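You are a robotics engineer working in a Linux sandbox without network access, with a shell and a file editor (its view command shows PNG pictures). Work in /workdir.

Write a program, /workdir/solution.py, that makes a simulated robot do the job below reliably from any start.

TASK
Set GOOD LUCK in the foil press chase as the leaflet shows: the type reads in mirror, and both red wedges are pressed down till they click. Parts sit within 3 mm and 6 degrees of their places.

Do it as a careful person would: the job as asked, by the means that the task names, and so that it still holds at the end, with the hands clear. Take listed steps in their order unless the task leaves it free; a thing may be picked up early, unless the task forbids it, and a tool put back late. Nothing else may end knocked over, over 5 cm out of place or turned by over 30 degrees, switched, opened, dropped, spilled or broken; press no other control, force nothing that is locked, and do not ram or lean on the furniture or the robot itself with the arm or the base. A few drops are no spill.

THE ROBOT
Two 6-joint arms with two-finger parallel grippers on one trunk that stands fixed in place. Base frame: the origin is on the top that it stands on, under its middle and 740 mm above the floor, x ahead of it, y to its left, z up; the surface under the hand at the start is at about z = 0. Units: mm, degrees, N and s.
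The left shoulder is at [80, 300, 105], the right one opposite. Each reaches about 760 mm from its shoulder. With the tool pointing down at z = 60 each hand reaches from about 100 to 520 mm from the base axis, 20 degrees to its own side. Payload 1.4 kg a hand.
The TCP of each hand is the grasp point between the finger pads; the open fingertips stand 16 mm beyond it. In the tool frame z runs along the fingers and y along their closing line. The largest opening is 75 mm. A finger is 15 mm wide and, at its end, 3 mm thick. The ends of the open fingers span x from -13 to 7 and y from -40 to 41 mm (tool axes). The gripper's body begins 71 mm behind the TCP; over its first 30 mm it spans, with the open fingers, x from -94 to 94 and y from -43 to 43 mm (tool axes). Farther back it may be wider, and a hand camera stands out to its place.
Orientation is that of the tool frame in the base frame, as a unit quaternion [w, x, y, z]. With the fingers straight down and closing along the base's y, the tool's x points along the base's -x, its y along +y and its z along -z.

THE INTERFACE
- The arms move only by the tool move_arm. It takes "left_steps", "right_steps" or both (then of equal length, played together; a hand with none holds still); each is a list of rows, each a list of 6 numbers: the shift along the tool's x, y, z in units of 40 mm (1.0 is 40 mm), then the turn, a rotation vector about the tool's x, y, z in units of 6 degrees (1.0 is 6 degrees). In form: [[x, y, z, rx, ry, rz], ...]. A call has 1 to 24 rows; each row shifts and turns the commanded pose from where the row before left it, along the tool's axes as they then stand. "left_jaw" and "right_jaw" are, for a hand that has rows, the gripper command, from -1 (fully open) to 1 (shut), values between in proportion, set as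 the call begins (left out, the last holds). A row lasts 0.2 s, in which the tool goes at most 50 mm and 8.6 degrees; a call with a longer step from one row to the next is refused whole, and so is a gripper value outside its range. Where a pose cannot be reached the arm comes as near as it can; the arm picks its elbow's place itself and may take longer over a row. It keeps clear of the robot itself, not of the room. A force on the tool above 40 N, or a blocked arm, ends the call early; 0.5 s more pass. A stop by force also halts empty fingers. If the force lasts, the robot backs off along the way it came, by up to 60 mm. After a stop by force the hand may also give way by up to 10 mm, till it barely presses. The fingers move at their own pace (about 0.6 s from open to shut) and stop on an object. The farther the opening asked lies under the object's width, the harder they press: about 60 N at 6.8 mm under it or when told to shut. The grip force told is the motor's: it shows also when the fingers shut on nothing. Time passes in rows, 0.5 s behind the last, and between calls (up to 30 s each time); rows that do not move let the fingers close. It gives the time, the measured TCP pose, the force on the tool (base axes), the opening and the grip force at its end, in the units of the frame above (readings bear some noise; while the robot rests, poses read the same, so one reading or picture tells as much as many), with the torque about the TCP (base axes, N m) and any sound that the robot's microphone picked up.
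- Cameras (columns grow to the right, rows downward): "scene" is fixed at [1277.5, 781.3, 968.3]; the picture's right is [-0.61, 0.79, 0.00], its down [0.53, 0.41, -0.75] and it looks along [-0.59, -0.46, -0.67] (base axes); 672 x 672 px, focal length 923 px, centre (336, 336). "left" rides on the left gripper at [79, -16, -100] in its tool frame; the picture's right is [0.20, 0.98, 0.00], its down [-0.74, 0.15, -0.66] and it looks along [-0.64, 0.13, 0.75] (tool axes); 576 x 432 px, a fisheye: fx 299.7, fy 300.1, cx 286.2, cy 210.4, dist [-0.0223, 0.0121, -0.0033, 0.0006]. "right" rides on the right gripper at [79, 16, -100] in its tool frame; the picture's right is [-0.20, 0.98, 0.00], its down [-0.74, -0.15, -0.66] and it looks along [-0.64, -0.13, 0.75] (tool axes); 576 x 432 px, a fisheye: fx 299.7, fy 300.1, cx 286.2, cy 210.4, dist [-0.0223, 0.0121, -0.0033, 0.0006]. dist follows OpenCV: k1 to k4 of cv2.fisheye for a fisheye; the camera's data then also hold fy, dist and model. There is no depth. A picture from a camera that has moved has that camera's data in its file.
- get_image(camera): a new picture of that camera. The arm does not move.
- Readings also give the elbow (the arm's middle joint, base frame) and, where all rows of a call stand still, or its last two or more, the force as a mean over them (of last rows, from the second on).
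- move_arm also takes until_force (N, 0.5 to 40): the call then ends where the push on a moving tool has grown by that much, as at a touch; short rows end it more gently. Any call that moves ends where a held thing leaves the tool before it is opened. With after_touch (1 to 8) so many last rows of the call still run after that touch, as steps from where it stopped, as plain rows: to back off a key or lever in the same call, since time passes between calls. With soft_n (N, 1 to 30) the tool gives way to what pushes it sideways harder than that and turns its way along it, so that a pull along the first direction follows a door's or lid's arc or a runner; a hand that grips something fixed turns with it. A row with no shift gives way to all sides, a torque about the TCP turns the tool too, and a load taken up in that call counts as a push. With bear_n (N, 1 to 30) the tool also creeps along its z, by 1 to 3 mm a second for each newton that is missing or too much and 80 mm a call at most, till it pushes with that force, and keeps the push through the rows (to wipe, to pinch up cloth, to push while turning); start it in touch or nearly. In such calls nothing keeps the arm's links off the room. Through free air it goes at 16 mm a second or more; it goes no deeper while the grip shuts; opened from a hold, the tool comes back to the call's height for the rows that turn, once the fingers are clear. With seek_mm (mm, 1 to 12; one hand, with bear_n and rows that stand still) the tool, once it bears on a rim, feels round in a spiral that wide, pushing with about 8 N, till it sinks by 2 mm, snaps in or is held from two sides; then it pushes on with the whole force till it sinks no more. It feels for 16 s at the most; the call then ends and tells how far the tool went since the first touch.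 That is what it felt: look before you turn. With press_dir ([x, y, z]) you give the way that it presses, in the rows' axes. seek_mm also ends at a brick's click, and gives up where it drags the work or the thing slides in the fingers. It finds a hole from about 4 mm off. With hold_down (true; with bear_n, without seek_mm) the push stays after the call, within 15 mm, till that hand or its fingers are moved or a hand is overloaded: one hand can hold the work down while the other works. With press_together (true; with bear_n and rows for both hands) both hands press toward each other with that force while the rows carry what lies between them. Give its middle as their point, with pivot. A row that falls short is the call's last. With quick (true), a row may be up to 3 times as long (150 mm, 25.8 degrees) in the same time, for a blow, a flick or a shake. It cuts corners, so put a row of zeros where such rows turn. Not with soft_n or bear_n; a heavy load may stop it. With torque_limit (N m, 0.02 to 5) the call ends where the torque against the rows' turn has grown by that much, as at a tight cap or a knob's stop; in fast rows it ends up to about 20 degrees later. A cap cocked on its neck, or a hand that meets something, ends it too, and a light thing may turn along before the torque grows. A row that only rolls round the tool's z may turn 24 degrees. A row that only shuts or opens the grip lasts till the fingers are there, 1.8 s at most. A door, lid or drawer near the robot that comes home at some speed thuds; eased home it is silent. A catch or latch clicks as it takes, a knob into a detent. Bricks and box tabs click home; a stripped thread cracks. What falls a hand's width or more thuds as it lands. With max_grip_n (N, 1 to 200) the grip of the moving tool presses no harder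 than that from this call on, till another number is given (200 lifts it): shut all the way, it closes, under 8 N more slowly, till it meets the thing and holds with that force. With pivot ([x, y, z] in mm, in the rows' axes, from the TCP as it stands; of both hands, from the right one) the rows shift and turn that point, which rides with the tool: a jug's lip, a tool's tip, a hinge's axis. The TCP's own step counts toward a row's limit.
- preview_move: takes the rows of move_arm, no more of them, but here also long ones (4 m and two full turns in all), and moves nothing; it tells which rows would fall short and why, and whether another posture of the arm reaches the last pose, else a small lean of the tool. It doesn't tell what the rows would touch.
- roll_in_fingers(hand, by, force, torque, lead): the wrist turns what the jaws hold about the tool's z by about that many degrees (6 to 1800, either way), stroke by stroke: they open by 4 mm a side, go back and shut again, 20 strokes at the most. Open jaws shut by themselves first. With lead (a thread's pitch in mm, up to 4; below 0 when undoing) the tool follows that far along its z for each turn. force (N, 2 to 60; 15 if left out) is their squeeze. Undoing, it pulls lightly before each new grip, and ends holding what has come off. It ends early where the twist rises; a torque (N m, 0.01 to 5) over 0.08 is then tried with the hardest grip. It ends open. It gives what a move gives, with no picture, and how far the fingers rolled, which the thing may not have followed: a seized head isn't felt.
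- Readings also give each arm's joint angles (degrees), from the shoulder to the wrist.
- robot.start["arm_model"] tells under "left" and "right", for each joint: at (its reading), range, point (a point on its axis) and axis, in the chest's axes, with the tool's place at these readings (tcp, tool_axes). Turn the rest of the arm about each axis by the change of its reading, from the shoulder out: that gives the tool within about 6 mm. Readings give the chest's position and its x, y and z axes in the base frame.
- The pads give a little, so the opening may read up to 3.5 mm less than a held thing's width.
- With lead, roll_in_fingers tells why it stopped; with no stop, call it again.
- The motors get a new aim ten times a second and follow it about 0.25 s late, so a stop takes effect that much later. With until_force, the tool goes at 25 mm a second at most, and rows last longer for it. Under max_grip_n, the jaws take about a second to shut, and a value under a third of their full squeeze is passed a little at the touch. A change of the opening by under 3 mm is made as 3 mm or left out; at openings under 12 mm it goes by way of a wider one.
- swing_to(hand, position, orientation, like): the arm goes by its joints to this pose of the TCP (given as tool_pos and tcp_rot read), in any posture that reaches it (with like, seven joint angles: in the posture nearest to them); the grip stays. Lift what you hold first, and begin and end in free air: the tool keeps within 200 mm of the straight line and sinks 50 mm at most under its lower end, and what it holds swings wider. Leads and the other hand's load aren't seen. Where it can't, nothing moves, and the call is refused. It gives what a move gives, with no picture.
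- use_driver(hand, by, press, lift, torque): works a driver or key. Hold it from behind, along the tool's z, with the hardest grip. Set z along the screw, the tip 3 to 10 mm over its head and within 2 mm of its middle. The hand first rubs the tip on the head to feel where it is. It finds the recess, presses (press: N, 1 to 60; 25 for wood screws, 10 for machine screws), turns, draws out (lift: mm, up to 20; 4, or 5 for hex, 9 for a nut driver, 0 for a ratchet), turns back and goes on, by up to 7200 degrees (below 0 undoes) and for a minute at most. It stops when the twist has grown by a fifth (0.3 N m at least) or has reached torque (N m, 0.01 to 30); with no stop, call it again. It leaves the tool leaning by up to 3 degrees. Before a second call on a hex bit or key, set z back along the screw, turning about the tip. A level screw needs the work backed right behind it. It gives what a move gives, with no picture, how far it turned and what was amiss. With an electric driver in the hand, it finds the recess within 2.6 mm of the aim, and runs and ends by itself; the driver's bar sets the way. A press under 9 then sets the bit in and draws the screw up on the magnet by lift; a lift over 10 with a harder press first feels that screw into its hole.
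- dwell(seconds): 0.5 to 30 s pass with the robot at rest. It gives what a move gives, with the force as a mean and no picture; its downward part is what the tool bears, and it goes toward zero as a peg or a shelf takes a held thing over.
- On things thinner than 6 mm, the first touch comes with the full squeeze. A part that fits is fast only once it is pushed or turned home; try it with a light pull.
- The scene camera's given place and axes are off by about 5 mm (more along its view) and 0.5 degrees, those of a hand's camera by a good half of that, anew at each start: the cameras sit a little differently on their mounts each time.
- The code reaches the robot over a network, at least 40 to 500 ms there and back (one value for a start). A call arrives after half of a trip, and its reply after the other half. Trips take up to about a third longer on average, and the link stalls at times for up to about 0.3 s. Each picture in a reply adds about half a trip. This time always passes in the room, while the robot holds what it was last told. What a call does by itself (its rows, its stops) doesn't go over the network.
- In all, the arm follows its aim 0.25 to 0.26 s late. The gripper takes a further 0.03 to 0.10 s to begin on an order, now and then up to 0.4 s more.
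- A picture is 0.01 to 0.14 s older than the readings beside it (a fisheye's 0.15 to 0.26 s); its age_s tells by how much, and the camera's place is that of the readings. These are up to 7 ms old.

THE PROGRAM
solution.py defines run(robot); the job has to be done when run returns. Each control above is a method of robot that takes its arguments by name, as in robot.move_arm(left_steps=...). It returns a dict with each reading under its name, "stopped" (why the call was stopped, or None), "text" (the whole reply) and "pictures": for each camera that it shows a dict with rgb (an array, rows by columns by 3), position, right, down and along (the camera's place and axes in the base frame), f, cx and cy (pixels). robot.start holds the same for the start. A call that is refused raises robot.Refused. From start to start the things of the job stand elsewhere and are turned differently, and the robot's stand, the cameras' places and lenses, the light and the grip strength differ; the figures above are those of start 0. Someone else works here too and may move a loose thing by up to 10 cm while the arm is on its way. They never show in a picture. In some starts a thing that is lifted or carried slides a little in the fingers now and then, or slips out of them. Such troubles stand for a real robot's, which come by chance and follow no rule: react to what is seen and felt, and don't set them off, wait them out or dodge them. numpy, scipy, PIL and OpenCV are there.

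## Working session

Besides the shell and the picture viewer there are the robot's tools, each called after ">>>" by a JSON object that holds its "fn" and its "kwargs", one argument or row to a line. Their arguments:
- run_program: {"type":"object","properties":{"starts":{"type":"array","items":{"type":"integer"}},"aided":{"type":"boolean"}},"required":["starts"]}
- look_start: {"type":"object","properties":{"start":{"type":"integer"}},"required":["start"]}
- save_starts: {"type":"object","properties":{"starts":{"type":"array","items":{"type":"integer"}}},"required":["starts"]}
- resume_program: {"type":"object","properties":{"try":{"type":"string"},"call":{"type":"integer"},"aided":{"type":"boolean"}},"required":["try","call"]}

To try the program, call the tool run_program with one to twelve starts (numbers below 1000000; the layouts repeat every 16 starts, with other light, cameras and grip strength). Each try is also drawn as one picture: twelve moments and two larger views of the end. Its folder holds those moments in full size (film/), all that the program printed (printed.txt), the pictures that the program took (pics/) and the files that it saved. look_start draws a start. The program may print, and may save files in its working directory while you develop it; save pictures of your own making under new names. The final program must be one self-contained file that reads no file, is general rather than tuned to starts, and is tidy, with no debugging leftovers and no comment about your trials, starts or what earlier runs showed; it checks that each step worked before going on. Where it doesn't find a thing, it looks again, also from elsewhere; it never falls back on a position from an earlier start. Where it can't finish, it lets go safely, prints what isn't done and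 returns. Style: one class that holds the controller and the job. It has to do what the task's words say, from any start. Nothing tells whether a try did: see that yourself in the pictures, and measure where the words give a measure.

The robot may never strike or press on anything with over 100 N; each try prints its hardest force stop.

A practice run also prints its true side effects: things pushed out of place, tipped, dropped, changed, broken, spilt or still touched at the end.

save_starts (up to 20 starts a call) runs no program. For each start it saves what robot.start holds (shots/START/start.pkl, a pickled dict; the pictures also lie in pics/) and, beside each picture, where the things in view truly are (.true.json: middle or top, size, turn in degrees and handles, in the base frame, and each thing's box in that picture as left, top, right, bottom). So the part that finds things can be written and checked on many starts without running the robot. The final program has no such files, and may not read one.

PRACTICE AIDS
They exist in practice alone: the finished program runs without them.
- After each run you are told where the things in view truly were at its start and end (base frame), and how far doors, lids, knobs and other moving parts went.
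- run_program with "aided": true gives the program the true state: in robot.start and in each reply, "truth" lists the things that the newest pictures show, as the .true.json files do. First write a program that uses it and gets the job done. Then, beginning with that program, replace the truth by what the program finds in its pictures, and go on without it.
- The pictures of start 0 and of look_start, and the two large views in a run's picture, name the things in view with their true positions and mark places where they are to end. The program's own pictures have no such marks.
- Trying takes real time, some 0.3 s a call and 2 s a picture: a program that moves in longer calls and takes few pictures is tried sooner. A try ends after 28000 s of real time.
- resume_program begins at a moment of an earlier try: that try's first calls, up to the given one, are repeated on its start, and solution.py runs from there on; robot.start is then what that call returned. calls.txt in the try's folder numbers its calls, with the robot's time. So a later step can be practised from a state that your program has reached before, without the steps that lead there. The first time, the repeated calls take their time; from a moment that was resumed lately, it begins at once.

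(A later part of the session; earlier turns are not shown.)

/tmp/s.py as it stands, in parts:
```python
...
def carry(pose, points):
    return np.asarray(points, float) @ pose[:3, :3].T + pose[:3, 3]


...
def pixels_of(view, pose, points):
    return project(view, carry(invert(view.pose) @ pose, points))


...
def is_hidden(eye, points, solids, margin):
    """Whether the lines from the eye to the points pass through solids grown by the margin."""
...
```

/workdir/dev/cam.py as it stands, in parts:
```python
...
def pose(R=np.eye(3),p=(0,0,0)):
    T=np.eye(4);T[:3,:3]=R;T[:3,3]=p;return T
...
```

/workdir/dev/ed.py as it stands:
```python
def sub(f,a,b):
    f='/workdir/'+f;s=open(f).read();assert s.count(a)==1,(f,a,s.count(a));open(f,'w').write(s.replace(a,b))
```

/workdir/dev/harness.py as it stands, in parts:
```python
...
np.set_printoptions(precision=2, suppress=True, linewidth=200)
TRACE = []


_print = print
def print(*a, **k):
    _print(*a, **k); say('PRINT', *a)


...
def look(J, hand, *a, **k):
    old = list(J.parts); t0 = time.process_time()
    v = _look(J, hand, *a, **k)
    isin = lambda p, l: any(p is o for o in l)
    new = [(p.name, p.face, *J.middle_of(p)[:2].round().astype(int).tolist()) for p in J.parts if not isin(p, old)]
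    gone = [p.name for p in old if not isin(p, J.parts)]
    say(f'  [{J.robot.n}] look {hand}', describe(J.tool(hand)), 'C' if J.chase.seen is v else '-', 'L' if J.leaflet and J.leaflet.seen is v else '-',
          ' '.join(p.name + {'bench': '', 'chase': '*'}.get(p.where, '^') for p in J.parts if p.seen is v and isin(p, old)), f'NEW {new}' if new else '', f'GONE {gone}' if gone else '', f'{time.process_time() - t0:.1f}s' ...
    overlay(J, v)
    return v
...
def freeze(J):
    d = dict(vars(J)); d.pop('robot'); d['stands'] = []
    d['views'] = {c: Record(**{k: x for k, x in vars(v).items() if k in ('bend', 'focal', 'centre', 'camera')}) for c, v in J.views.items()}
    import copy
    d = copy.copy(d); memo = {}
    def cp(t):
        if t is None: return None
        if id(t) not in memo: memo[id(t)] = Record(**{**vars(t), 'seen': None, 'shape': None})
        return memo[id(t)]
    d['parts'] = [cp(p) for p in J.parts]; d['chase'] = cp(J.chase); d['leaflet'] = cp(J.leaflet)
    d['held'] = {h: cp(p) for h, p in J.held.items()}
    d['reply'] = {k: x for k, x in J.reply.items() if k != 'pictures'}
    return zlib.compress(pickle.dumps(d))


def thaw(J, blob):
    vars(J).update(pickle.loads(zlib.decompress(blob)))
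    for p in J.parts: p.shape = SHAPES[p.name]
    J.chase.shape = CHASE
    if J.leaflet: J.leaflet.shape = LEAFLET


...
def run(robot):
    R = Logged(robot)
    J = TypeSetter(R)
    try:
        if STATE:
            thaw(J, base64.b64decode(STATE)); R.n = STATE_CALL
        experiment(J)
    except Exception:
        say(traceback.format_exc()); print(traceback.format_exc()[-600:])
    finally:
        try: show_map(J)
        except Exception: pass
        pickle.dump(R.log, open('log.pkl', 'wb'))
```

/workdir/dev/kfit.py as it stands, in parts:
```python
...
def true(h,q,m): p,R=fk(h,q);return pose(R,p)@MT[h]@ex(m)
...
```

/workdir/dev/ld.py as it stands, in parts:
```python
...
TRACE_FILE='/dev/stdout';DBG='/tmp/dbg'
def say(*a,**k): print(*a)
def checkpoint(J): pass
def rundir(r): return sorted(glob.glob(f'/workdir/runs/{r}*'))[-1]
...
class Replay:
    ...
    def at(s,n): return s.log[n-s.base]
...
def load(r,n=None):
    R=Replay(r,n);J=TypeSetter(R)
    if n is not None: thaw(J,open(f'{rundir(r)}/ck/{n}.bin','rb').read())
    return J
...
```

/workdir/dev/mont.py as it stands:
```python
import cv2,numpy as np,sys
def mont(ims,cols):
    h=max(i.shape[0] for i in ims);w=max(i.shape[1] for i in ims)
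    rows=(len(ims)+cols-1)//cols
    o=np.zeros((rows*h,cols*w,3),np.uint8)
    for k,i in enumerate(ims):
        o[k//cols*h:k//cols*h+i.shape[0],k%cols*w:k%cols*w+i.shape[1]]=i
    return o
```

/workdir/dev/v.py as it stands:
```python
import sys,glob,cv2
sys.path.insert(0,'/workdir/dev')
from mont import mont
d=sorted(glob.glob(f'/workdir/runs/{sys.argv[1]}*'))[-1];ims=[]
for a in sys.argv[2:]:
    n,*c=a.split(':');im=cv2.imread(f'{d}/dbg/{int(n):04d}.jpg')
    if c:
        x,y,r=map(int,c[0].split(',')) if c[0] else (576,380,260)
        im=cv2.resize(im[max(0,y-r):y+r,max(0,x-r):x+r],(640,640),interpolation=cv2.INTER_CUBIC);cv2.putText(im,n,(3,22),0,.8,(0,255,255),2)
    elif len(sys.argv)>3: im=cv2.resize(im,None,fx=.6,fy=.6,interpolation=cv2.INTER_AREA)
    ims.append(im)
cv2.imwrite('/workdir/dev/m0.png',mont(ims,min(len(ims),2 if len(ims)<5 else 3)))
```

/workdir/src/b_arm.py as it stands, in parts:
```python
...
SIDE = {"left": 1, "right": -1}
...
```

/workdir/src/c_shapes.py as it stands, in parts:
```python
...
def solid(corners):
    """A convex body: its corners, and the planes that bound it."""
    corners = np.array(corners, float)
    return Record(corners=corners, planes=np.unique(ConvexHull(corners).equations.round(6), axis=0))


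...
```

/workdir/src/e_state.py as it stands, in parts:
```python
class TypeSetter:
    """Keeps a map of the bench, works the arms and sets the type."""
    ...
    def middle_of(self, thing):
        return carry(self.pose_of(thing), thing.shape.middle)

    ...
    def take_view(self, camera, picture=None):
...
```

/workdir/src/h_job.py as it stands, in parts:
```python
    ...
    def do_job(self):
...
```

```bash
cd /workdir && python dev/v.py 018_start16 18 20 30 42 && cat > /tmp/a.py <<'E'
exec(open('/workdir/dev/ld.py').read())
R=Replay('018_start16')
for n in range(19,31):
    nm,k,r=R.at(n)
    if nm=='move_arm': print(n,len(k['left_steps']),k.get('left_jaw'),r['left_tool_pos'],r['left_wrist_force'],r['left_opening'],r['left_joint angles'],r['stopped'])
import json
for t in json.load(open(glob.glob('/workdir/shots/0/**/*scene*.true.json',recursive=True)[0])) if True else []: print(str(t)[:200])
E
python /tmp/a.py | cut -c1-220 | head -40
```

```text
19 17 None [716.7, 281.1, 60.2] [1.3, -0.7, -0.1] 74.9 [-3.5, 49.8, 0.0, 72.6, 2.2, 84.8, 88.9] None
PRINT 19 17 None [716.7, 281.1, 60.2] [1.3, -0.7, -0.1] 74.9 [-3.5, 49.8, 0.0, 72.6, 2.2, 84.8, 88.9] None
PRINT PRINT 19 17 None [716.7, 281.1, 60.2] [1.3, -0.7, -0.1] 74.9 [-3.5, 49.8, 0.0, 72.6, 2.2, 84.8, 88.9] None
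PRINT PRINT PRINT 19 17 None [716.7, 281.1, 60.2] [1.3, -0.7, -0.1] 74.9 [-3.5, 49.8, 0.0, 72.6, 2.2, 84.8, 88.9] None
PRINT PRINT PRINT PRINT 19 17 None [716.7, 281.1, 60.2] [1.3, -0.7, -0.1] 74.9 [-3.5, 49.8, 0.0, 72.6, 2.2, 84.8, 88.9] None
PRINT PRINT PRINT PRINT PRINT 19 17 None [716.7, 281.1, 60.2] [1.3, -0.7, -0.1] 74.9 [-3.5, 49.8, 0.0, 72.6, 2.2, 84.8, 88.9] None
PRINT PRINT PRINT PRINT PRINT PRINT 19 17 None [716.7, 281.1, 60.2] [1.3, -0.7, -0.1] 74.9 [-3.5, 49.8, 0.0, 72.6, 2.2, 84.8, 88.9] None
PRINT PRINT PRINT PRINT PRINT PRINT PRINT 19 17 None [716.7, 281.1, 60.2] [1.3, -0.7, -0.1] 74.9 [-3.5, 49.8, 0.0, 72.6, 2.2, 84.8, 88.9] None
PRINT PRINT PRINT PRINT PRINT PRINT PRINT PRINT 19 17 None [716.7, 281.1, 60.2] [1.3, -0.7, -0.1] 74.9 [-3.5, 49.8, 0.0, 72.6, 2.2, 84.8, 88.9] None
PRINT PRINT PRINT PRINT PRINT PRINT PRINT PRINT PRINT 19 17 None [716.7, 281.1, 60.2] [1.3, -0.7, -0.1] 74.9 [-3.5, 49.8, 0.0, 72.6, 2.2, 84.8, 88.9] None
PRINT PRINT PRINT PRINT PRINT PRINT PRINT PRINT PRINT PRINT 19 17 None [716.7, 281.1, 60.2] [1.3, -0.7, -0.1] 74.9 [-3.5, 49.8, 0.0, 72.6, 2.2, 84.8, 88.9] None
PRINT PRINT PRINT PRINT PRINT PRINT PRINT PRINT PRINT PRINT PRINT 19 17 None [716.7, 281.1, 60.2] [1.3, -0.7, -0.1] 74.9 [-3.5, 49.8, 0.0, 72.6, 2.2, 84.8, 88.9] None
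PRINT PRINT PRINT PRINT PRINT PRINT PRINT PRINT PRINT PRINT PRINT PRINT 19 17 None [716.7, 281.1, 60.2] [1.3, -0.7, -0.1] 74.9 [-3.5, 49.8, 0.0, 72.6, 2.2, 84.8, 88.9] None
PRINT PRINT PRINT PRINT PRINT PRINT PRINT PRINT PRINT PRINT PRINT PRINT PRINT 19 17 None [716.7, 281.1, 60.2] [1.3, -0.7, -0.1] 74.9 [-3.5, 49.8, 0.0, 72.6, 2.2, 84.8, 88.9] None
PRINT PRINT PRINT PRINT PRINT PRINT PRINT PRINT PRINT PRINT PRINT PRINT PRINT PRINT 19 17 None [716.7, 281.1, 60.2] [1.3, -0.7, -0.1] 74.9 [-3.5, 49.8, 0.0, 72.6, 2.2, 84.8, 88.9] None
PRINT PRINT PRINT PRINT PRINT PRINT PRINT PRINT PRINT PRINT PRINT PRINT PRINT PRINT PRINT 19 17 None [716.7, 281.1, 60.2] [1.3, -0.7, -0.1] 74.9 [-3.5, 49.8, 0.0, 72.6, 2.2, 84.8, 88.9] None
PRINT PRINT PRINT PRINT PRINT PRINT PRINT PRINT PRINT PRINT PRINT PRINT PRINT PRINT PRINT PRINT 19 17 None [716.7, 281.1, 60.2] [1.3, -0.7, -0.1] 74.9 [-3.5, 49.8, 0.0, 72.6, 2.2, 84.8, 88.9] None
PRINT PRINT PRINT PRINT PRINT PRINT PRINT PRINT PRINT PRINT PRINT PRINT PRINT PRINT PRINT PRINT PRINT 19 17 None [716.7, 281.1, 60.2] [1.3, -0.7, -0.1] 74.9 [-3.5, 49.8, 0.0, 72.6, 2.2, 84.8, 88.9] None
PRINT PRINT PRINT PRINT PRINT PRINT PRINT PRINT PRINT PRINT PRINT PRINT PRINT PRINT PRINT PRINT PRINT PRINT 19 17 None [716.7, 281.1, 60.2] [1.3, -0.7, -0.1] 74.9 [-3.5, 49.8, 0.0, 72.6, 2.2, 84.8, 88.9] None
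PRINT PRINT PRINT PRINT PRINT PRINT PRINT PRINT PRINT PRINT PRINT PRINT PRINT PRINT PRINT PRINT PRINT PRINT PRINT 19 17 None [716.7, 281.1, 60.2] [1.3, -0.7, -0.1] 74.9 [-3.5, 49.8, 0.0, 72.6, 2.2, 84.8, 88.9] None
PRINT PRINT PRINT PRINT PRINT PRINT PRINT PRINT PRINT PRINT PRINT PRINT PRINT PRINT PRINT PRINT PRINT PRINT PRINT PRINT 19 17 None [716.7, 281.1, 60.2] [1.3, -0.7, -0.1] 74.9 [-3.5, 49.8, 0.0, 72.6, 2.2, 84.8, 88.9] None
PRINT PRINT PRINT PRINT PRINT PRINT PRINT PRINT PRINT PRINT PRINT PRINT PRINT PRINT PRINT PRINT PRINT PRINT PRINT PRINT PRINT 19 17 None [716.7, 281.1, 60.2] [1.3, -0.7, -0.1] 74.9 [-3.5, 49.8, 0.0, 72.6, 2.2, 84.8, 88.9
PRINT PRINT PRINT PRINT PRINT PRINT PRINT PRINT PRINT PRINT PRINT PRINT PRINT PRINT PRINT PRINT PRINT PRINT PRINT PRINT PRINT PRINT 19 17 None [716.7, 281.1, 60.2] [1.3, -0.7, -0.1] 74.9 [-3.5, 49.8, 0.0, 72.6, 2.2, 84.8
PRINT PRINT PRINT PRINT PRINT PRINT PRINT PRINT PRINT PRINT PRINT PRINT PRINT PRINT PRINT PRINT PRINT PRINT PRINT PRINT PRINT PRINT PRINT 19 17 None [716.7, 281.1, 60.2] [1.3, -0.7, -0.1] 74.9 [-3.5, 49.8, 0.0, 72.6, 2.2
PRINT PRINT PRINT PRINT PRINT PRINT PRINT PRINT PRINT PRINT PRINT PRINT PRINT PRINT PRINT PRINT PRINT PRINT PRINT PRINT PRINT PRINT PRINT PRINT 19 17 None [716.7, 281.1, 60.2] [1.3, -0.7, -0.1] 74.9 [-3.5, 49.8, 0.0, 72.
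PRINT PRINT PRINT PRINT PRINT PRINT PRINT PRINT PRINT PRINT PRINT PRINT PRINT PRINT PRINT PRINT PRINT PRINT PRINT PRINT PRINT PRINT PRINT PRINT PRINT 19 17 None [716.7, 281.1, 60.2] [1.3, -0.7, -0.1] 74.9 [-3.5, 49.8, 0.
PRINT PRINT PRINT PRINT PRINT PRINT PRINT PRINT PRINT PRINT PRINT PRINT PRINT PRINT PRINT PRINT PRINT PRINT PRINT PRINT PRINT PRINT PRINT PRINT PRINT PRINT 19 17 None [716.7, 281.1, 60.2] [1.3, -0.7, -0.1] 74.9 [-3.5, 49
PRINT PRINT PRINT PRINT PRINT PRINT PRINT PRINT PRINT PRINT PRINT PRINT PRINT PRINT PRINT PRINT PRINT PRINT PRINT PRINT PRINT PRINT PRINT PRINT PRINT PRINT PRINT 19 17 None [716.7, 281.1, 60.2] [1.3, -0.7, -0.1] 74.9 [-3
PRINT PRINT PRINT PRINT PRINT PRINT PRINT PRINT PRINT PRINT PRINT PRINT PRINT PRINT PRINT PRINT PRINT PRINT PRINT PRINT PRINT PRINT PRINT PRINT PRINT PRINT PRINT PRINT 19 17 None [716.7, 281.1, 60.2] [1.3, -0.7, -0.1] 74
PRINT PRINT PRINT PRINT PRINT PRINT PRINT PRINT PRINT PRINT PRINT PRINT PRINT PRINT PRINT PRINT PRINT PRINT PRINT PRINT PRINT PRINT PRINT PRINT PRINT PRINT PRINT PRINT PRINT 19 17 None [716.7, 281.1, 60.2] [1.3, -0.7, -0
PRINT PRINT PRINT PRINT PRINT PRINT PRINT PRINT PRINT PRINT PRINT PRINT PRINT PRINT PRINT PRINT PRINT PRINT PRINT PRINT PRINT PRINT PRINT PRINT PRINT PRINT PRINT PRINT PRINT PRINT 19 17 None [716.7, 281.1, 60.2] [1.3, -0
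PRINT PRINT PRINT PRINT PRINT PRINT PRINT PRINT PRINT PRINT PRINT PRINT PRINT PRINT PRINT PRINT PRINT PRINT PRINT PRINT PRINT PRINT PRINT PRINT PRINT PRINT PRINT PRINT PRINT PRINT PRINT 19 17 None [716.7, 281.1, 60.2] [1
PRINT PRINT PRINT PRINT PRINT PRINT PRINT PRINT PRINT PRINT PRINT PRINT PRINT PRINT PRINT PRINT PRINT PRINT PRINT PRINT PRINT PRINT PRINT PRINT PRINT PRINT PRINT PRINT PRINT PRINT PRINT PRINT 19 17 None [716.7, 281.1, 60
PRINT PRINT PRINT PRINT PRINT PRINT PRINT PRINT PRINT PRINT PRINT PRINT PRINT PRINT PRINT PRINT PRINT PRINT PRINT PRINT PRINT PRINT PRINT PRINT PRINT PRINT PRINT PRINT PRINT PRINT PRINT PRINT PRINT 19 17 None [716.7, 281
PRINT PRINT PRINT PRINT PRINT PRINT PRINT PRINT PRINT PRINT PRINT PRINT PRINT PRINT PRINT PRINT PRINT PRINT PRINT PRINT PRINT PRINT PRINT PRINT PRINT PRINT PRINT PRINT PRINT PRINT PRINT PRINT PRINT PRINT 19 17 None [716.
PRINT PRINT PRINT PRINT PRINT PRINT PRINT PRINT PRINT PRINT PRINT PRINT PRINT PRINT PRINT PRINT PRINT PRINT PRINT PRINT PRINT PRINT PRINT PRINT PRINT PRINT PRINT PRINT PRINT PRINT PRINT PRINT PRINT PRINT PRINT 19 17 None
PRINT PRINT PRINT PRINT PRINT PRINT PRINT PRINT PRINT PRINT PRINT PRINT PRINT PRINT PRINT PRINT PRINT PRINT PRINT PRINT PRINT PRINT PRINT PRINT PRINT PRINT PRINT PRINT PRINT PRINT PRINT PRINT PRINT PRINT PRINT PRINT 19 1
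PRINT PRINT PRINT PRINT PRINT PRINT PRINT PRINT PRINT PRINT PRINT PRINT PRINT PRINT PRINT PRINT PRINT PRINT PRINT PRINT PRINT PRINT PRINT PRINT PRINT PRINT PRINT PRINT PRINT PRINT PRINT PRINT PRINT PRINT PRINT PRINT PRIN
PRINT PRINT PRINT PRINT PRINT PRINT PRINT PRINT PRINT PRINT PRINT PRINT PRINT PRINT PRINT PRINT PRINT PRINT PRINT PRINT PRINT PRINT PRINT PRINT PRINT PRINT PRINT PRINT PRINT PRINT PRINT PRINT PRINT PRINT PRINT PRINT PRIN
PRINT PRINT PRINT PRINT PRINT PRINT PRINT PRINT PRINT PRINT PRINT PRINT PRINT PRINT PRINT PRINT PRINT PRINT PRINT PRINT PRINT PRINT PRINT PRINT PRINT PRINT PRINT PRINT PRINT PRINT PRINT PRINT PRINT PRINT PRINT PRINT PRINTraceback (most recent call last):
  File "/tmp/a.py", line 5, in <module>
    if nm=='move_arm': print(n,len(k['left_steps']),k.get('left_jaw'),r['left_tool_pos'],r['left_wrist_force'],r['left_opening'],r['left_joint angles'],r['stopped'])
                       ~~~~~^^^^^^^^^^^^^^^^^^^^^^^^^^^^^^^^^^^^^^^^^^^^^^^^^^^^^^^^^^^^^^^^^^^^^^^^^^^^^^^^^^^^^^^^^^^^^^^^^^^^^^^^^^^^^^^^^^^^^^^^^^^^^^^^^^^^^^^^^
  File "/workdir/dev/harness.py", line 11, in print
    _print(*a, **k); say('PRINT', *a)
                     ~~~^^^^^^^^^^^^^
  File "<string>", line 8, in say
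  File "/workdir/dev/harness.py", line 11, in print
    _print(*a, **k); say('PRINT', *a)
                     ~~~^^^^^^^^^^^^^
  File "<string>", line 8, in say
  File "/workdir/dev/harness.py", line 11, in print
    _print(*a, **k); say('PRINT', *a)
                     ~~~^^^^^^^^^^^^^
  File "<string>", line 8, in say
  File "/workdir/dev/harness.py", line 11, in print
    _print(*a, **k); say('PRINT', *a)
                     ~~~^^^^^^^^^^^^^
  File "<string>", line 8, in say
  File "/workdir/dev/harness.py", line 11, in print
    _print(*a, **k); say('PRINT', *a)
                     ~~~^^^^^^^^^^^^^
  File "<string>", line 8, in say
  File "/workdir/dev/harness.py", line 11, in print
    _print(*a, **k); say('PRINT', *a)
                     ~~~^^^^^^^^^^^^^
  File "<string>", line 8, in say
  File "/workdir/dev/harness.py", line 11, in print
    _print(*a, **k); say('PRINT', *a)
                     ~~~^^^^^^^^^^^^^
  File "<string>", line 8, in say
  File "/workdir/dev/harness.py", line 11, in print
    _print(*a, **k); say('PRINT', *a)
                     ~~~^^^^^^^^^^^^^
  File "<string>", line 8, in say
  File "/workdir/dev/harness.py", line 11, in print
    _print(*a, **k); say('PRINT', *a)
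                     ~~~^^^^^^^^^^^^^
  File "<string>", line 8, in say
  File "/workdir/dev/harness.py", line 11, in print
    _print(*a, **k); say('PRINT', *a)
                     ~~~^^^^^^^^^^^^^
  File "<string>", line 8, in say
  File "/workdir/dev/harness.py", line 11, in print
    _print(*a, **k); say('PRINT', *a)
                     ~~~^^^^^^^^^^^^^
  File "<string>", line 8, in say
  File "/workdir/dev/harness.py", line 11, in print
    _print(*a, **k); say('PRINT', *a)
                     ~~~^^^^^^^^^^^^^
  File "<string>", line 8, in say
  File "/workdir/dev/harness.py", line 11, in print
    _print(*a, **k); say('PRINT', *a)
                     ~~~^^^^^^^^^^^^^
  File "<string>", line 8, in say
  File "/workdir/dev/harness.py", line 11, in print
    _print(*a, **k); say('PRINT', *a)
                     ~~~^^^^^^^^^^^^^
  File "<string>", line 8, in say
  File "/workdir/dev/harness.py", line 11, in print
    _print(*a, **k); say('PRINT', *a)
                     ~~~^^^^^^^^^^^^^
  File "<string>", line 8, in say
  File "/workdir/dev/harness.py", line 11, in print
    _print(*a, **k); say('PRINT', *a)
                     ~~~^^^^^^^^^^^^^
  File "<string>", line 8, in say
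  File "/workdir/dev/harness.py", line 11, in print
    _print(*a, **k); say('PRINT', *a)
                     ~~~^^^^^^^^^^^^^
  File "<string>", line 8, in say
  File "/workdir/dev/harness.py", line 11, in print
    _print(*a, **k); say('PRINT', *a)
                     ~~~^^^^^^^^^^^^^
  File "<string>", line 8, in say
  File "/workdir/dev/harness.py", line 11, in print
    _print(*a, **k); say('PRINT', *a)
                     ~~~^^^^^^^^^^^^^
  File "<string>", line 8, in say
  File "/workdir/dev/harness.py", line 11, in print
    _print(*a, **k); say('PRINT', *a)
                     ~~~^^^^^^^^^^^^^
  File "<string>", line 8, in say
  File "/workdir/dev/harness.py", line 11, in print
    _print(*a, **k); say('PRINT', *a)
                     ~~~^^^^^^^^^^^^^
  File "<string>", line 8, in say
  File "/workdir/dev/harness.py", line 11, in print
    _print(*a, **k); say('PRINT', *a)
                     ~~~^^^^^^^^^^^^^
  File "<string>", line 8, in say
  File "/workdir/dev/harness.py", line 11, in print
    _print(*a, **k); say('PRINT', *a)
                     ~~~^^^^^^^^^^^^^
  File "<string>", line 8, in say
  File "/workdir/dev/harness.py", line 11, in print
    _print(*a, **k); say('PRINT', *a)
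                     ~~~^^^^^^^^^^^^^
  File "<string>", line 8, in say
  File "/workdir/dev/harness.py", line 11, in print
    _print(*a, **k); say('PRINT', *a)
                     ~~~^^^^^^^^^^^^^
  File "<string>", line 8, in say
  File "/workdir/dev/harness.py", line 11, in print
    _print(*a, **k); say('PRINT', *a)
                     ~~~^^^^^^^^^^^^^
  File "<string>", line 8, in say
  File "/workdir/dev/harness.py", line 11, in print
    _print(*a, **k); say('PRINT', *a)
                     ~~~^^^^^^^^^^^^^
  File "<string>", line 8, in say
  File "/workdir/dev/harness.py", line 11, in print
    _print(*a, **k); say('PRINT', *a)
                     ~~~^^^^^^^^^^^^^
  File "<string>", line 8, in say
  File "/workdir/dev/harness.py", line 11, in print
    _print(*a, **k); say('PRINT', *a)
                     ~~~^^^^^^^^^^^^^
  File "<string>", line 8, in say
  File "/workdir/dev/harness.py", line 11, in print
    _print(*a, **k); say('PRINT', *a)
                     ~~~^^^^^^^^^^^^^
  File "<string>", line 8, in say
  File "/workdir/dev/harness.py", line 11, in print
    _print(*a, **k); say('PRINT', *a)
                     ~~~^^^^^^^^^^^^^
  File "<string>", line 8, in say
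  File "/workdir/dev/harness.py", line 11, in print
    _print(*a, **k); say('PRINT', *a)
                     ~~~^^^^^^^^^^^^^
  File "<string>", line 8, in say
  File "/workdir/dev/harness.py", line 11, in print
    _print(*a, **k); say('PRINT', *a)
                     ~~~^^^^^^^^^^^^^
  File "<string>", line 8, in say
  File "/workdir/dev/harness.py", line 11, in print
    _print(*a, **k); say('PRINT', *a)
                     ~~~^^^^^^^^^^^^^
  File "<string>", line 8, in say
  File "/workdir/dev/harness.py", line 11, in print
    _print(*a, **k); say('PRINT', *a)
                     ~~~^^^^^^^^^^^^^
  File "<string>", line 8, in say
  File "/workdir/dev/harness.py", line 11, in print
    _print(*a, **k); say('PRINT', *a)
                     ~~~^^^^^^^^^^^^^
  File "<string>", line 8, in say
  File "/workdir/dev/harness.py", line 11, in print
    _print(*a, **k); say('PRINT', *a)
                     ~~~^^^^^^^^^^^^^
  File "<string>", line 8, in say
  File "/workdir/dev/harness.py", line 11, in print
    _print(*a, **k); say('PRINT', *a)
                     ~~~^^^^^^^^^^^^^
  File "<string>", line 8, in say
  File "/workdir/dev/harness.py", line 11, in print
    _print(*a, **k); say('PRINT', *a)
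                     ~~~^^^^^^^^^^^^^
  File "<string>", line 8, in say
  File "/workdir/dev/harness.py", line 11, in print
    _print(*a, **k); say('PRINT', *a)
                     ~~~^^^^^^^^^^^^^
  File "<string>", line 8, in say
  File "/workdir/dev/harness.py", line 11, in print
    _print(*a, **k); say('PRINT', *a)
                     ~~~^^^^^^^^^^^^^
  File "<string>", line 8, in say
  File "/workdir/dev/harness.py", line 11, in print
    _print(*a, **k); say('PRINT', *a)
                     ~~~^^^^^^^^^^^^^
  File "<string>", line 8, in say
  File "/workdir/dev/harness.py", line 11, in print
    _print(*a, **k); say('PRINT', *a)
                     ~~~^^^^^^^^^^^^^
  File "<string>", line 8, in say
  File "/workdir/dev/harness.py", line 11, in print
    _print(*a, **k); say('PRINT', *a)
                     ~~~^^^^^^^^^^^^^
  File "<string>", line 8, in say
  File "/workdir/dev/harness.py", line 11, in print
    _print(*a, **k); say('PRINT', *a)
                     ~~~^^^^^^^^^^^^^
  File "<string>", line 8, in say
  File "/workdir/dev/harness.py", line 11, in print
    _print(*a, **k); say('PRINT', *a)
                     ~~~^^^^^^^^^^^^^
  File "<string>", line 8, in say
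  File "/workdir/dev/harness.py", line 11, in print
    _print(*a, **k); say('PRINT', *a)
                     ~~~^^^^^^^^^^^^^
  File "<string>", line 8, in say
  File "/workdir/dev/harness.py", line 11, in print
    _print(*a, **k); say('PRINT', *a)
                     ~~~^^^^^^^^^^^^^
  File "<string>", line 8, in say
  File "/workdir/dev/harness.py", line 11, in print
    _print(*a, **k); say('PRINT', *a)
                     ~~~^^^^^^^^^^^^^
  File "<string>", line 8, in say
  File "/workdir/dev/harness.py", line 11, in print
    _print(*a, **k); say('PRINT', *a)
                     ~~~^^^^^^^^^^^^^
  File "<string>", line 8, in say
  File "/workdir/dev/harness.py", line 11, in print
    _print(*a, **k); say('PRINT', *a)
                     ~~~^^^^^^^^^^^^^
  File "<string>", line 8, in say
  File "/workdir/dev/harness.py", line 11, in print
    _print(*a, **k); say('PRINT', *a)
                     ~~~^^^^^^^^^^^^^
  File "<string>", line 8, in say
  File "/workdir/dev/harness.py", line 11, in print
    _print(*a, **k); say('PRINT', *a)
                     ~~~^^^^^^^^^^^^^
  File "<string>", line 8, in say
  File "/workdir/dev/harness.py", line 11, in print
    _print(*a, **k); say('PRINT', *a)
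                     ~~~^^^^^^^^^^^^^
  File "<string>", line 8, in say
  File "/workdir/dev/harness.py", line 11, in print
    _print(*a, **k); say('PRINT', *a)
                     ~~~^^^^^^^^^^^^^
  File "<string>", line 8, in say
  File "/workdir/dev/harness.py", line 11, in print
    _print(*a, **k); say('PRINT', *a)
                     ~~~^^^^^^^^^^^^^
  File "<string>", line 8, in say
  File "/workdir/dev/harness.py", line 11, in print
    _print(*a, **k); say('PRINT', *a)
                     ~~~^^^^^^^^^^^^^
  File "<string>", line 8, in say
  File "/workdir/dev/harness.py", line 11, in print
    _print(*a, **k); say('PRINT', *a)
                     ~~~^^^^^^^^^^^^^
  File "<string>", line 8, in say
  File "/workdir/dev/harness.py", line 11, in print
    _print(*a, **k); say('PRINT', *a)
                     ~~~^^^^^^^^^^^^^
  File "<string>", line 8, in say
  File "/workdir/dev/harness.py", line 11, in print
    _print(*a, **k); say('PRINT', *a)
                     ~~~^^^^^^^^^^^^^
  File "<string>", line 8, in say
  File "/workdir/dev/harness.py", line 11, in print
    _print(*a, **k); say('PRINT', *a)
                     ~~~^^^^^^^^^^^^^
  File "<string>", line 8, in say
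  File "/workdir/dev/harness.py", line 11, in print
    _print(*a, **k); say('PRINT', *a)
                     ~~~^^^^^^^^^^^^^
  File "<string>", line 8, in say
  File "/workdir/dev/harness.py", line 11, in print
    _print(*a, **k); say('PRINT', *a)
                     ~~~^^^^^^^^^^^^^
  File "<string>", line 8, in say
  File "/workdir/dev/harness.py", line 11, in print
    _print(*a, **k); say('PRINT', *a)
                     ~~~^^^^^^^^^^^^^
  File "<string>", line 8, in say
  File "/workdir/dev/harness.py", line 11, in print
    _print(*a, **k); say('PRINT', *a)
                     ~~~^^^^^^^^^^^^^
  File "<string>", line 8, in say
  File "/workdir/dev/harness.py", line 11, in print
    _print(*a, **k); say('PRINT', *a)
                     ~~~^^^^^^^^^^^^^
  File "<string>", line 8, in say
  File "/workdir/dev/harness.py", line 11, in print
    _print(*a, **k); say('PRINT', *a)
                     ~~~^^^^^^^^^^^^^
  File "<string>", line 8, in say
  File "/workdir/dev/harness.py", line 11, in print
    _print(*a, **k); say('PRINT', *a)
                     ~~~^^^^^^^^^^^^^
  File "<string>", line 8, in say
  File "/workdir/dev/harness.py", line 11, in print
    _print(*a, **k); say('PRINT', *a)
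                     ~~~^^^^^^^^^^^^^
  File "<string>", line 8, in say
  File "/workdir/dev/harness.py", line 11, in print
    _print(*a, **k); say('PRINT', *a)
                     ~~~^^^^^^^^^^^^^
  File "<string>", line 8, in say
  File "/workdir/dev/harness.py", line 11, in print
    _print(*a, **k); say('PRINT', *a)
                     ~~~^^^^^^^^^^^^^
  File "<string>", line 8, in say
  File "/workdir/dev/harness.py", line 11, in print
    _print(*a, **k); say('PRINT', *a)
                     ~~~^^^^^^^^^^^^^
  File "<string>", line 8, in say
  File "/workdir/dev/harness.py", line 11, in print
    _print(*a, **k); say('PRINT', *a)
                     ~~~^^^^^^^^^^^^^
  File "<string>", line 8, in say
  File "/workdir/dev/harness.py", line 11, in print
    _print(*a, **k); say('PRINT', *a)
                     ~~~^^^^^^^^^^^^^
  File "<string>", line 8, in say
  File "/workdir/dev/harness.py", line 11, in print
    _print(*a, **k); say('PRINT', *a)
                     ~~~^^^^^^^^^^^^^
  File "<string>", line 8, in say
  File "/workdir/dev/harness.py", line 11, in print
    _print(*a, **k); say('PRINT', *a)
                     ~~~^^^^^^^^^^^^^
  File "<string>", line 8, in say
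  File "/workdir/dev/harness.py", line 11, in print
    _print(*a, **k); say('PRINT', *a)
                     ~~~^^^^^^^^^^^^^
  File "<string>", line 8, in say
  File "/workdir/dev/harness.py", line 11, in print
    _print(*a, **k); say('PRINT', *a)
                     ~~~^^^^^^^^^^^^^
  File "<string>", line 8, in say
  File "/workdir/dev/harness.py", line 11, in print
    _print(*a, **k); say('PRINT', *a)
                     ~~~^^^^^^^^^^^^^
  File "<string>", line 8, in say
  File "/workdir/dev/harness.py", line 11, in print
    _print(*a, **k); say('PRINT', *a)
                     ~~~^^^^^^^^^^^^^
  File "<string>", line 8, in say
  File "/workdir/dev/harness.py", line 11, in print
    _print(*a, **k); say('PRINT', *a)
                     ~~~^^^^^^^^^^^^^
  File "<string>", line 8, in say
  File "/workdir/dev/harness.py", line 11, in print
    _print(*a, **k); say('PRINT', *a)
                     ~~~^^^^^^^^^^^^^
  File "<string>", line 8, in say
  File "/workdir/dev/harness.py", line 11, in print
    _print(*a, **k); say('PRINT', *a)
                     ~~~^^^^^^^^^^^^^
  File "<string>", line 8, in say
  File "/workdir/dev/harness.py", line 11, in print
    _print(*a, **k); say('PRINT', *a)
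                     ~~~^^^^^^^^^^^^^
  File "<string>", line 8, in say
  File "/workdir/dev/harness.py", line 11, in print
    _print(*a, **k); say('PRINT', *a)
                     ~~~^^^^^^^^^^^^^
  File "<string>", line 8, in say
  File "/workdir/dev/harness.py", line 11, in print
    _print(*a, **k); say('PRINT', *a)
                     ~~~^^^^^^^^^^^^^
  File "<string>", line 8, in say
  File "/workdir/dev/harness.py", line 11, in print
    _print(*a, **k); say('PRINT', *a)
                     ~~~^^^^^^^^^^^^^
  File "<string>", line 8, in say
  File "/workdir/dev/harness.py", line 11, in print
    _print(*a, **k); say('PRINT', *a)
                     ~~~^^^^^^^^^^^^^
  File "<string>", line 8, in say
  File "/workdir/dev/harness.py", line 11, in print
    _print(*a, **k); say('PRINT', *a)
                     ~~~^^^^^^^^^^^^^
  File "<string>", line 8, in say
  File "/workdir/dev/harness.py", line 11, in print
    _print(*a, **k); say('PRINT', *a)
    ~~~~~~^^^^^^^^^
BrokenPipeError: [Errno 32] Broken pipe
```

View /workdir/dev/m0.png

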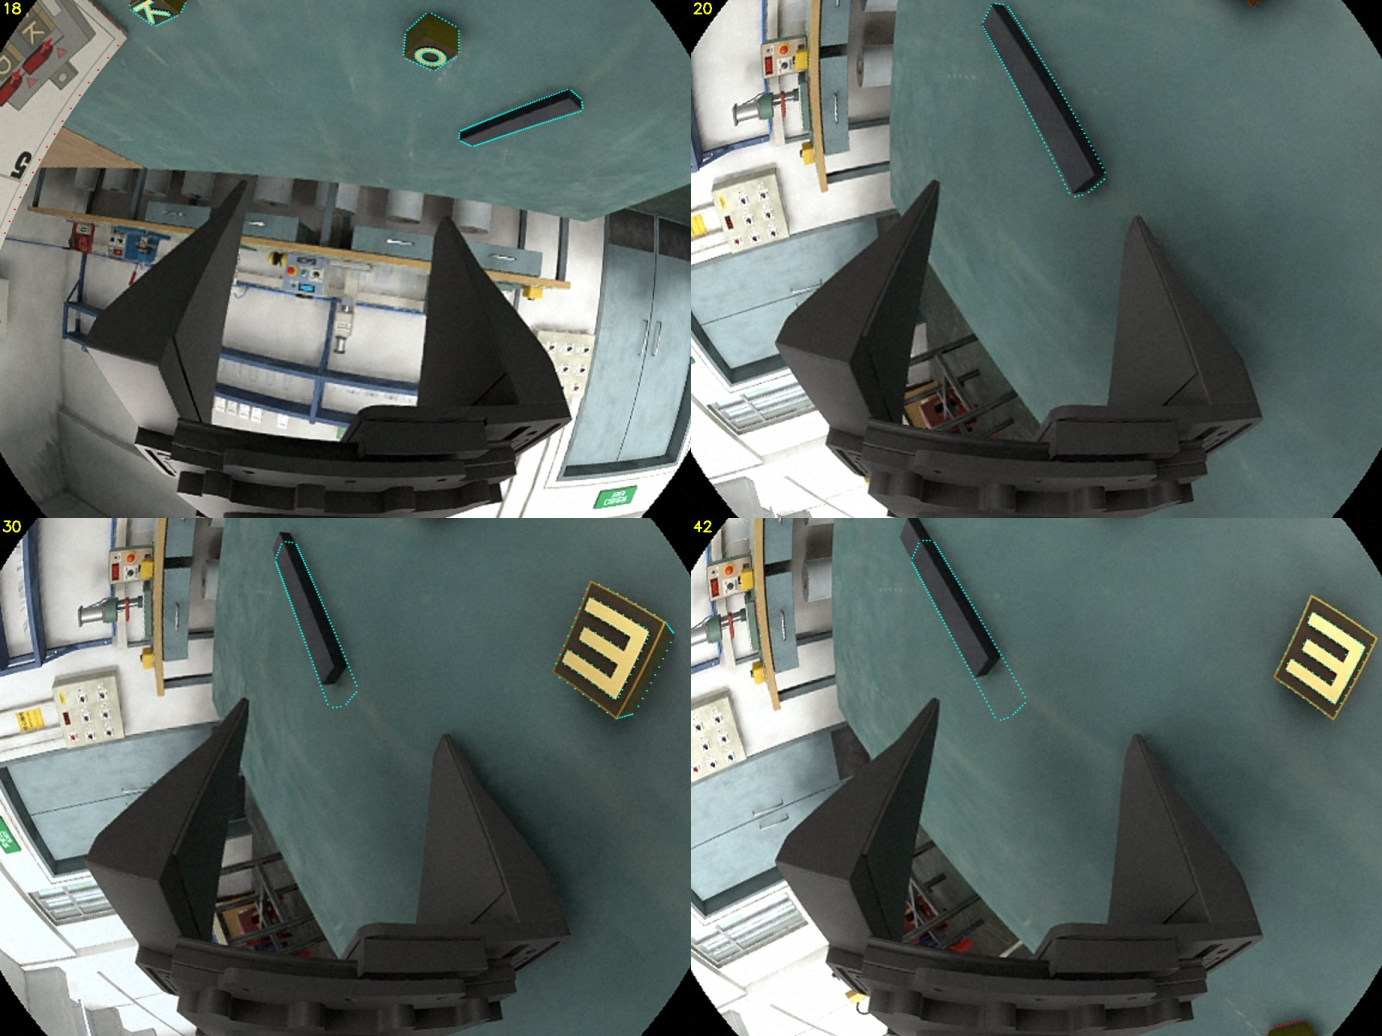

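```bash
cd /workdir && sed -i 's/^def say(\*a,\*\*k): print(\*a)/print=_print\ndef say(*a,**k): print(*a)/' dev/ld.py && cat > dev/py <<'E'
#!/bin/bash
# runs a script with ld.py loaded, output capped
f=$1; shift; (echo "exec(open('/workdir/dev/ld.py').read())"; cat $f) > /tmp/_run_$$.py
python /tmp/_run_$$.py "$@" > /tmp/_out_$$.txt 2> /tmp/_err_$$.txt; cut -c1-${W:-200} /tmp/_out_$$.txt | ${T:-head} -n ${N:-60}; tail -n 6 /tmp/_err_$$.txt | cut -c1-200; rm -f /tmp/_run_$$.py /tmp/_out_$$.txt /tmp/_err_$$.txt
E
chmod +x dev/py; cat > /tmp/a.py <<'E'
R=Replay('018_start16')
for n in range(19,43):
    nm,k,r=R.at(n)
    if nm=='move_arm': print(n,len(k['left_steps']),k.get('left_jaw'),r['left_tool_pos'],r['left_wrist_force'],r['left_opening'],r['left_joint angles'],r['stopped'])
E
dev/py /tmp/a.py; grep -E '^    (left|right|chase) \[' runs/018_start16/trace.txt; ls shots/0 shots/0/pics
```

```text
19 17 None [716.7, 281.1, 60.2] [1.3, -0.7, -0.1] 74.9 [-3.5, 49.8, 0.0, 72.6, 2.2, 84.8, 88.9] None
21 1 1.0 [716.9, 280.8, 60.6] [-0.9, -0.2, -0.2] 0.0 [-3.5, 49.8, 0.0, 72.6, 2.0, 84.8, 88.9] None
22 7 None [737.3, 280.8, 28.6] [-2.7, -0.4, -0.1] 0.0 [-3.4, 57.6, 0.0, 65.8, 0.7, 84.8, 88.9] None
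23 3 None [740.1, 281.0, 26.1] [-0.6, 0.5, 1.3] 0.0 [-3.4, 58.3, 0.0, 65.9, -1.1, 84.8, 89.0] None
24 3 None [743.7, 280.8, 25.3] [-2.2, 0.0, 2.4] 0.0 [-3.3, 59.0, 0.0, 66.2, -3.6, 84.8, 89.0] None
25 3 None [746.8, 280.8, 24.7] [-0.4, -1.2, 1.8] 0.0 [-3.3, 59.5, 0.0, 66.3, -5.6, 84.7, 89.1] None
26 3 None [750.3, 280.7, 24.1] [2.2, -0.4, 2.9] 0.0 [-3.3, 60.3, 0.0, 66.5, -8.1, 84.7, 89.3] None
27 16 None [685.9, 268.1, 14.0] [6.6, 0.7, 0.4] 0.0 [-2.1, 48.1, 0.0, 93.7, -23.5, 86.4, 90.8] None
28 10 None [661.3, 269.1, 47.1] [2.4, 0.0, -1.4] 0.0 [-2.3, 39.5, 0.0, 100.4, -21.2, 86.1, 90.6] None
29 1 -1.0 [662.2, 267.8, 49.7] [4.5, 1.0, -1.8] 74.5 [-2.2, 39.3, 0.0, 100.4, -21.5, 86.1, 90.6] None
31 13 None [717.6, 284.5, 62.3] [0.9, 0.9, 0.4] 74.5 [-3.5, 60.6, 0.0, 41.4, 37.3, 85.8, 88.3] None
33 1 1.0 [718.0, 284.3, 63.8] [-2.2, -0.4, -0.7] 0.0 [-3.5, 60.7, 0.0, 40.9, 37.6, 85.8, 88.3] None
34 6 None [729.9, 282.9, 29.2] [-3.1, 0.7, 0.6] 0.0 [-3.3, 66.4, 0.0, 37.8, 35.0, 85.8, 88.3] None
35 3 None [734.8, 283.4, 28.2] [2.1, 0.2, 1.4] 0.0 [-3.4, 66.7, 0.0, 38.3, 32.8, 85.7, 88.3] None
36 3 None [739.1, 283.2, 27.5] [2.5, 0.9, 3.2] 0.0 [-3.4, 66.4, 0.0, 40.1, 29.6, 85.6, 88.4] None
37 3 None [742.5, 283.5, 26.4] [-4.8, -0.9, 2.9] 0.0 [-3.4, 66.4, 0.0, 41.3, 27.2, 85.5, 88.5] None
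38 3 None [746.8, 283.4, 26.3] [-3.7, 0.1, 2.9] 0.0 [-3.4, 66.4, 0.0, 42.3, 24.6, 85.4, 88.7] None
39 16 None [685.8, 269.7, 16.1] [3.9, 1.1, 2.0] 0.0 [-2.0, 48.7, 0.0, 78.9, 5.1, 87.4, 90.5] None
40 10 None [672.8, 269.6, 48.2] [0.6, 0.3, -0.4] 0.0 [-2.0, 43.2, 0.0, 80.7, 9.3, 87.3, 90.2] None
41 1 -1.0 [673.6, 269.7, 49.6] [3.1, -0.7, 0.9] 74.9 [-2.0, 43.1, 0.0, 80.6, 9.2, 87.5, 90.5] None
    chase [ 428.36  158.49 -180.22] leaflet [457.35 -60.95 179.34]
    left [  0.44  -0.11  -0.69   0.83   0.5   -1.67  -0.06   0.02   0.03   0.05   0.02  -0.01 -19.89  -5.11  -1.91   0.68  -0.04  -0.04   0.26   0.14   0.58  -1.12]
    right [ 0.   -0.01 -0.01  0.   -0.    0.    0.   -0.   -0.    0.   -0.    0.    0.14  0.01  0.71  0.   -0.01  0.    0.2   0.1   1.6  -0.7 ]
shots/0:
pics
start.pkl

shots/0/pics:
000_left.json
000_left.png
000_left.true.json
000_right.json
000_right.png
000_right.true.json
000_scene.json
000_scene.png
000_scene.true.json
```

```bash
cd /workdir && python - <<'E'
exec(open('dev/ed.py').read())
sub('dev/harness.py',"""    old = list(J.parts); t0 = time.process_time()
""","""    old = list(J.parts)
    if SAVE_LOOKS: LOOKS[J.robot.n + 1] = (freeze(J), hand, [[i for i, p in enumerate(J.parts) if p is x] if isinstance(x, Record) else x for x in a])
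    t0 = time.process_time()
""")
sub('dev/harness.py',"TRACE = []\n","TRACE = []\nLOOKS = {}\nSAVE_LOOKS = True\n")
sub('dev/harness.py',"        pickle.dump(R.log, open('log.pkl', 'wb'))","        pickle.dump(R.log, open('log.pkl', 'wb')); pickle.dump(LOOKS, open('looks.pkl', 'wb'))")
sub('dev/harness.py',"zlib.compress(pickle.dumps(d))","zlib.compress(pickle.dumps(d), 1)")
E
cat >> dev/ld.py <<'E'

def looks(r):
    """yields (n, J, hand, args) with J as it was before each look"""
    global SAVE_LOOKS
    SAVE_LOOKS=False
    R=Replay(r);J=TypeSetter(R)
    for n,(blob,hand,a) in pickle.load(open(rundir(r)+'/looks.pkl','rb')).items():
        thaw(J,blob);R.n=n-1;R.log[n-R.base]
        yield n,J,hand,[(J.parts[x[0]] if x else None) if isinstance(x,list) else x for x in a]
E
cat > /tmp/a.py <<'E'
def say(*a,**k): pass
def overlay(*a,**k): pass
r=sys.argv[1]
J=load(r)
try: J.do_job()
except Exception as e: print(r,'ended',repr(e)[:80],J.robot.n)
print(r,len(LOOKS),J.robot.n,len(J.robot.log))
pickle.dump(LOOKS,open(rundir(r)+'/looks.pkl','wb'))
E
(dev/py /tmp/a.py 018_start31; dev/py /tmp/a.py 018_start16) & (dev/py /tmp/a.py 018_start18; dev/py /tmp/a.py 018_start20); wait; ls -la runs/018_start31/*.pkl
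```

```text
Stopped at the L: the L slipped out of the fingers. Not done: L, U, C, K, wedge, wedge
018_start31 99 411 412
Stopped at the bar: out of reach, no free way. Not done: bar, spacer, spacer, G, O, O, D, L, U, C, K, wedge, wedge
018_start16 ended LinAlgError('SVD did not converge') 107
018_start16 23 107 108
numpy/linalg/_linalg.py:2431: RuntimeWarning: invalid value encountered in det
  r = _umath_linalg.det(a, signature=signature)
Stopped at the spacer: it did not get into its seat. Not done: spacer, G, O, O, D, L, U, C, K, wedge, wedge
018_start18 45 241 242
Stopped at the L: it would not go in. Not done: L, U, C, K, wedge, wedge
018_start20 131 608 609
-rw-r--r-- 1 agent agent 38337370 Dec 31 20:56 runs/018_start31/log.pkl
-rw-r--r-- 1 agent agent 11572999 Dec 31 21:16 runs/018_start31/looks.pkl
```

```bash
cd /workdir && cat > /tmp/a.py <<'E'
def say(*a,**k): pass
def overlay(*a,**k): pass
ims=[]
for r in ('018_start18','018_start20','018_start31'):
    cnt={}
    for n,J,hand,a in looks(r):
        v=J.take_view(hand)
        for p in J.parts:
            if p.name!='spacer': continue
            m=J.middle_of(p);d=np.linalg.norm(m-v.pose[:3,3])
            px=pixels_of(v,np.eye(4),m)
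            if d>260 or not(30<px[0]<540 and 30<px[1]<330): continue
            if is_hidden(v.pose[:3,3],m[None],[solid(carry(q,b.corners)) for q,s in v.blockers[1:] for b in s],0)[0] and p.where not in SIDE: continue
            key=(p.where,d<140);cnt[key]=cnt.get(key,0)+1
            if cnt[key]>(3 if p.where!='chase' else 4): continue
            s=int(28*300/d);im=cv2.getRectSubPix(v.image.astype(np.uint8)[...,::-1].copy(),(2*s,2*s),tuple(px));im=cv2.resize(im,(180,180),interpolation=cv2.INTER_CUBIC)
            cv2.putText(im,f'{r[-2:]}:{n} {p.where[0]}',(2,12),0,.45,(0,255,255),1);ims.append(im)
cv2.imwrite('/workdir/dev/m0.png',mont(ims,9));print(len(ims))
E
dev/py /tmp/a.py
```

```text
35
```

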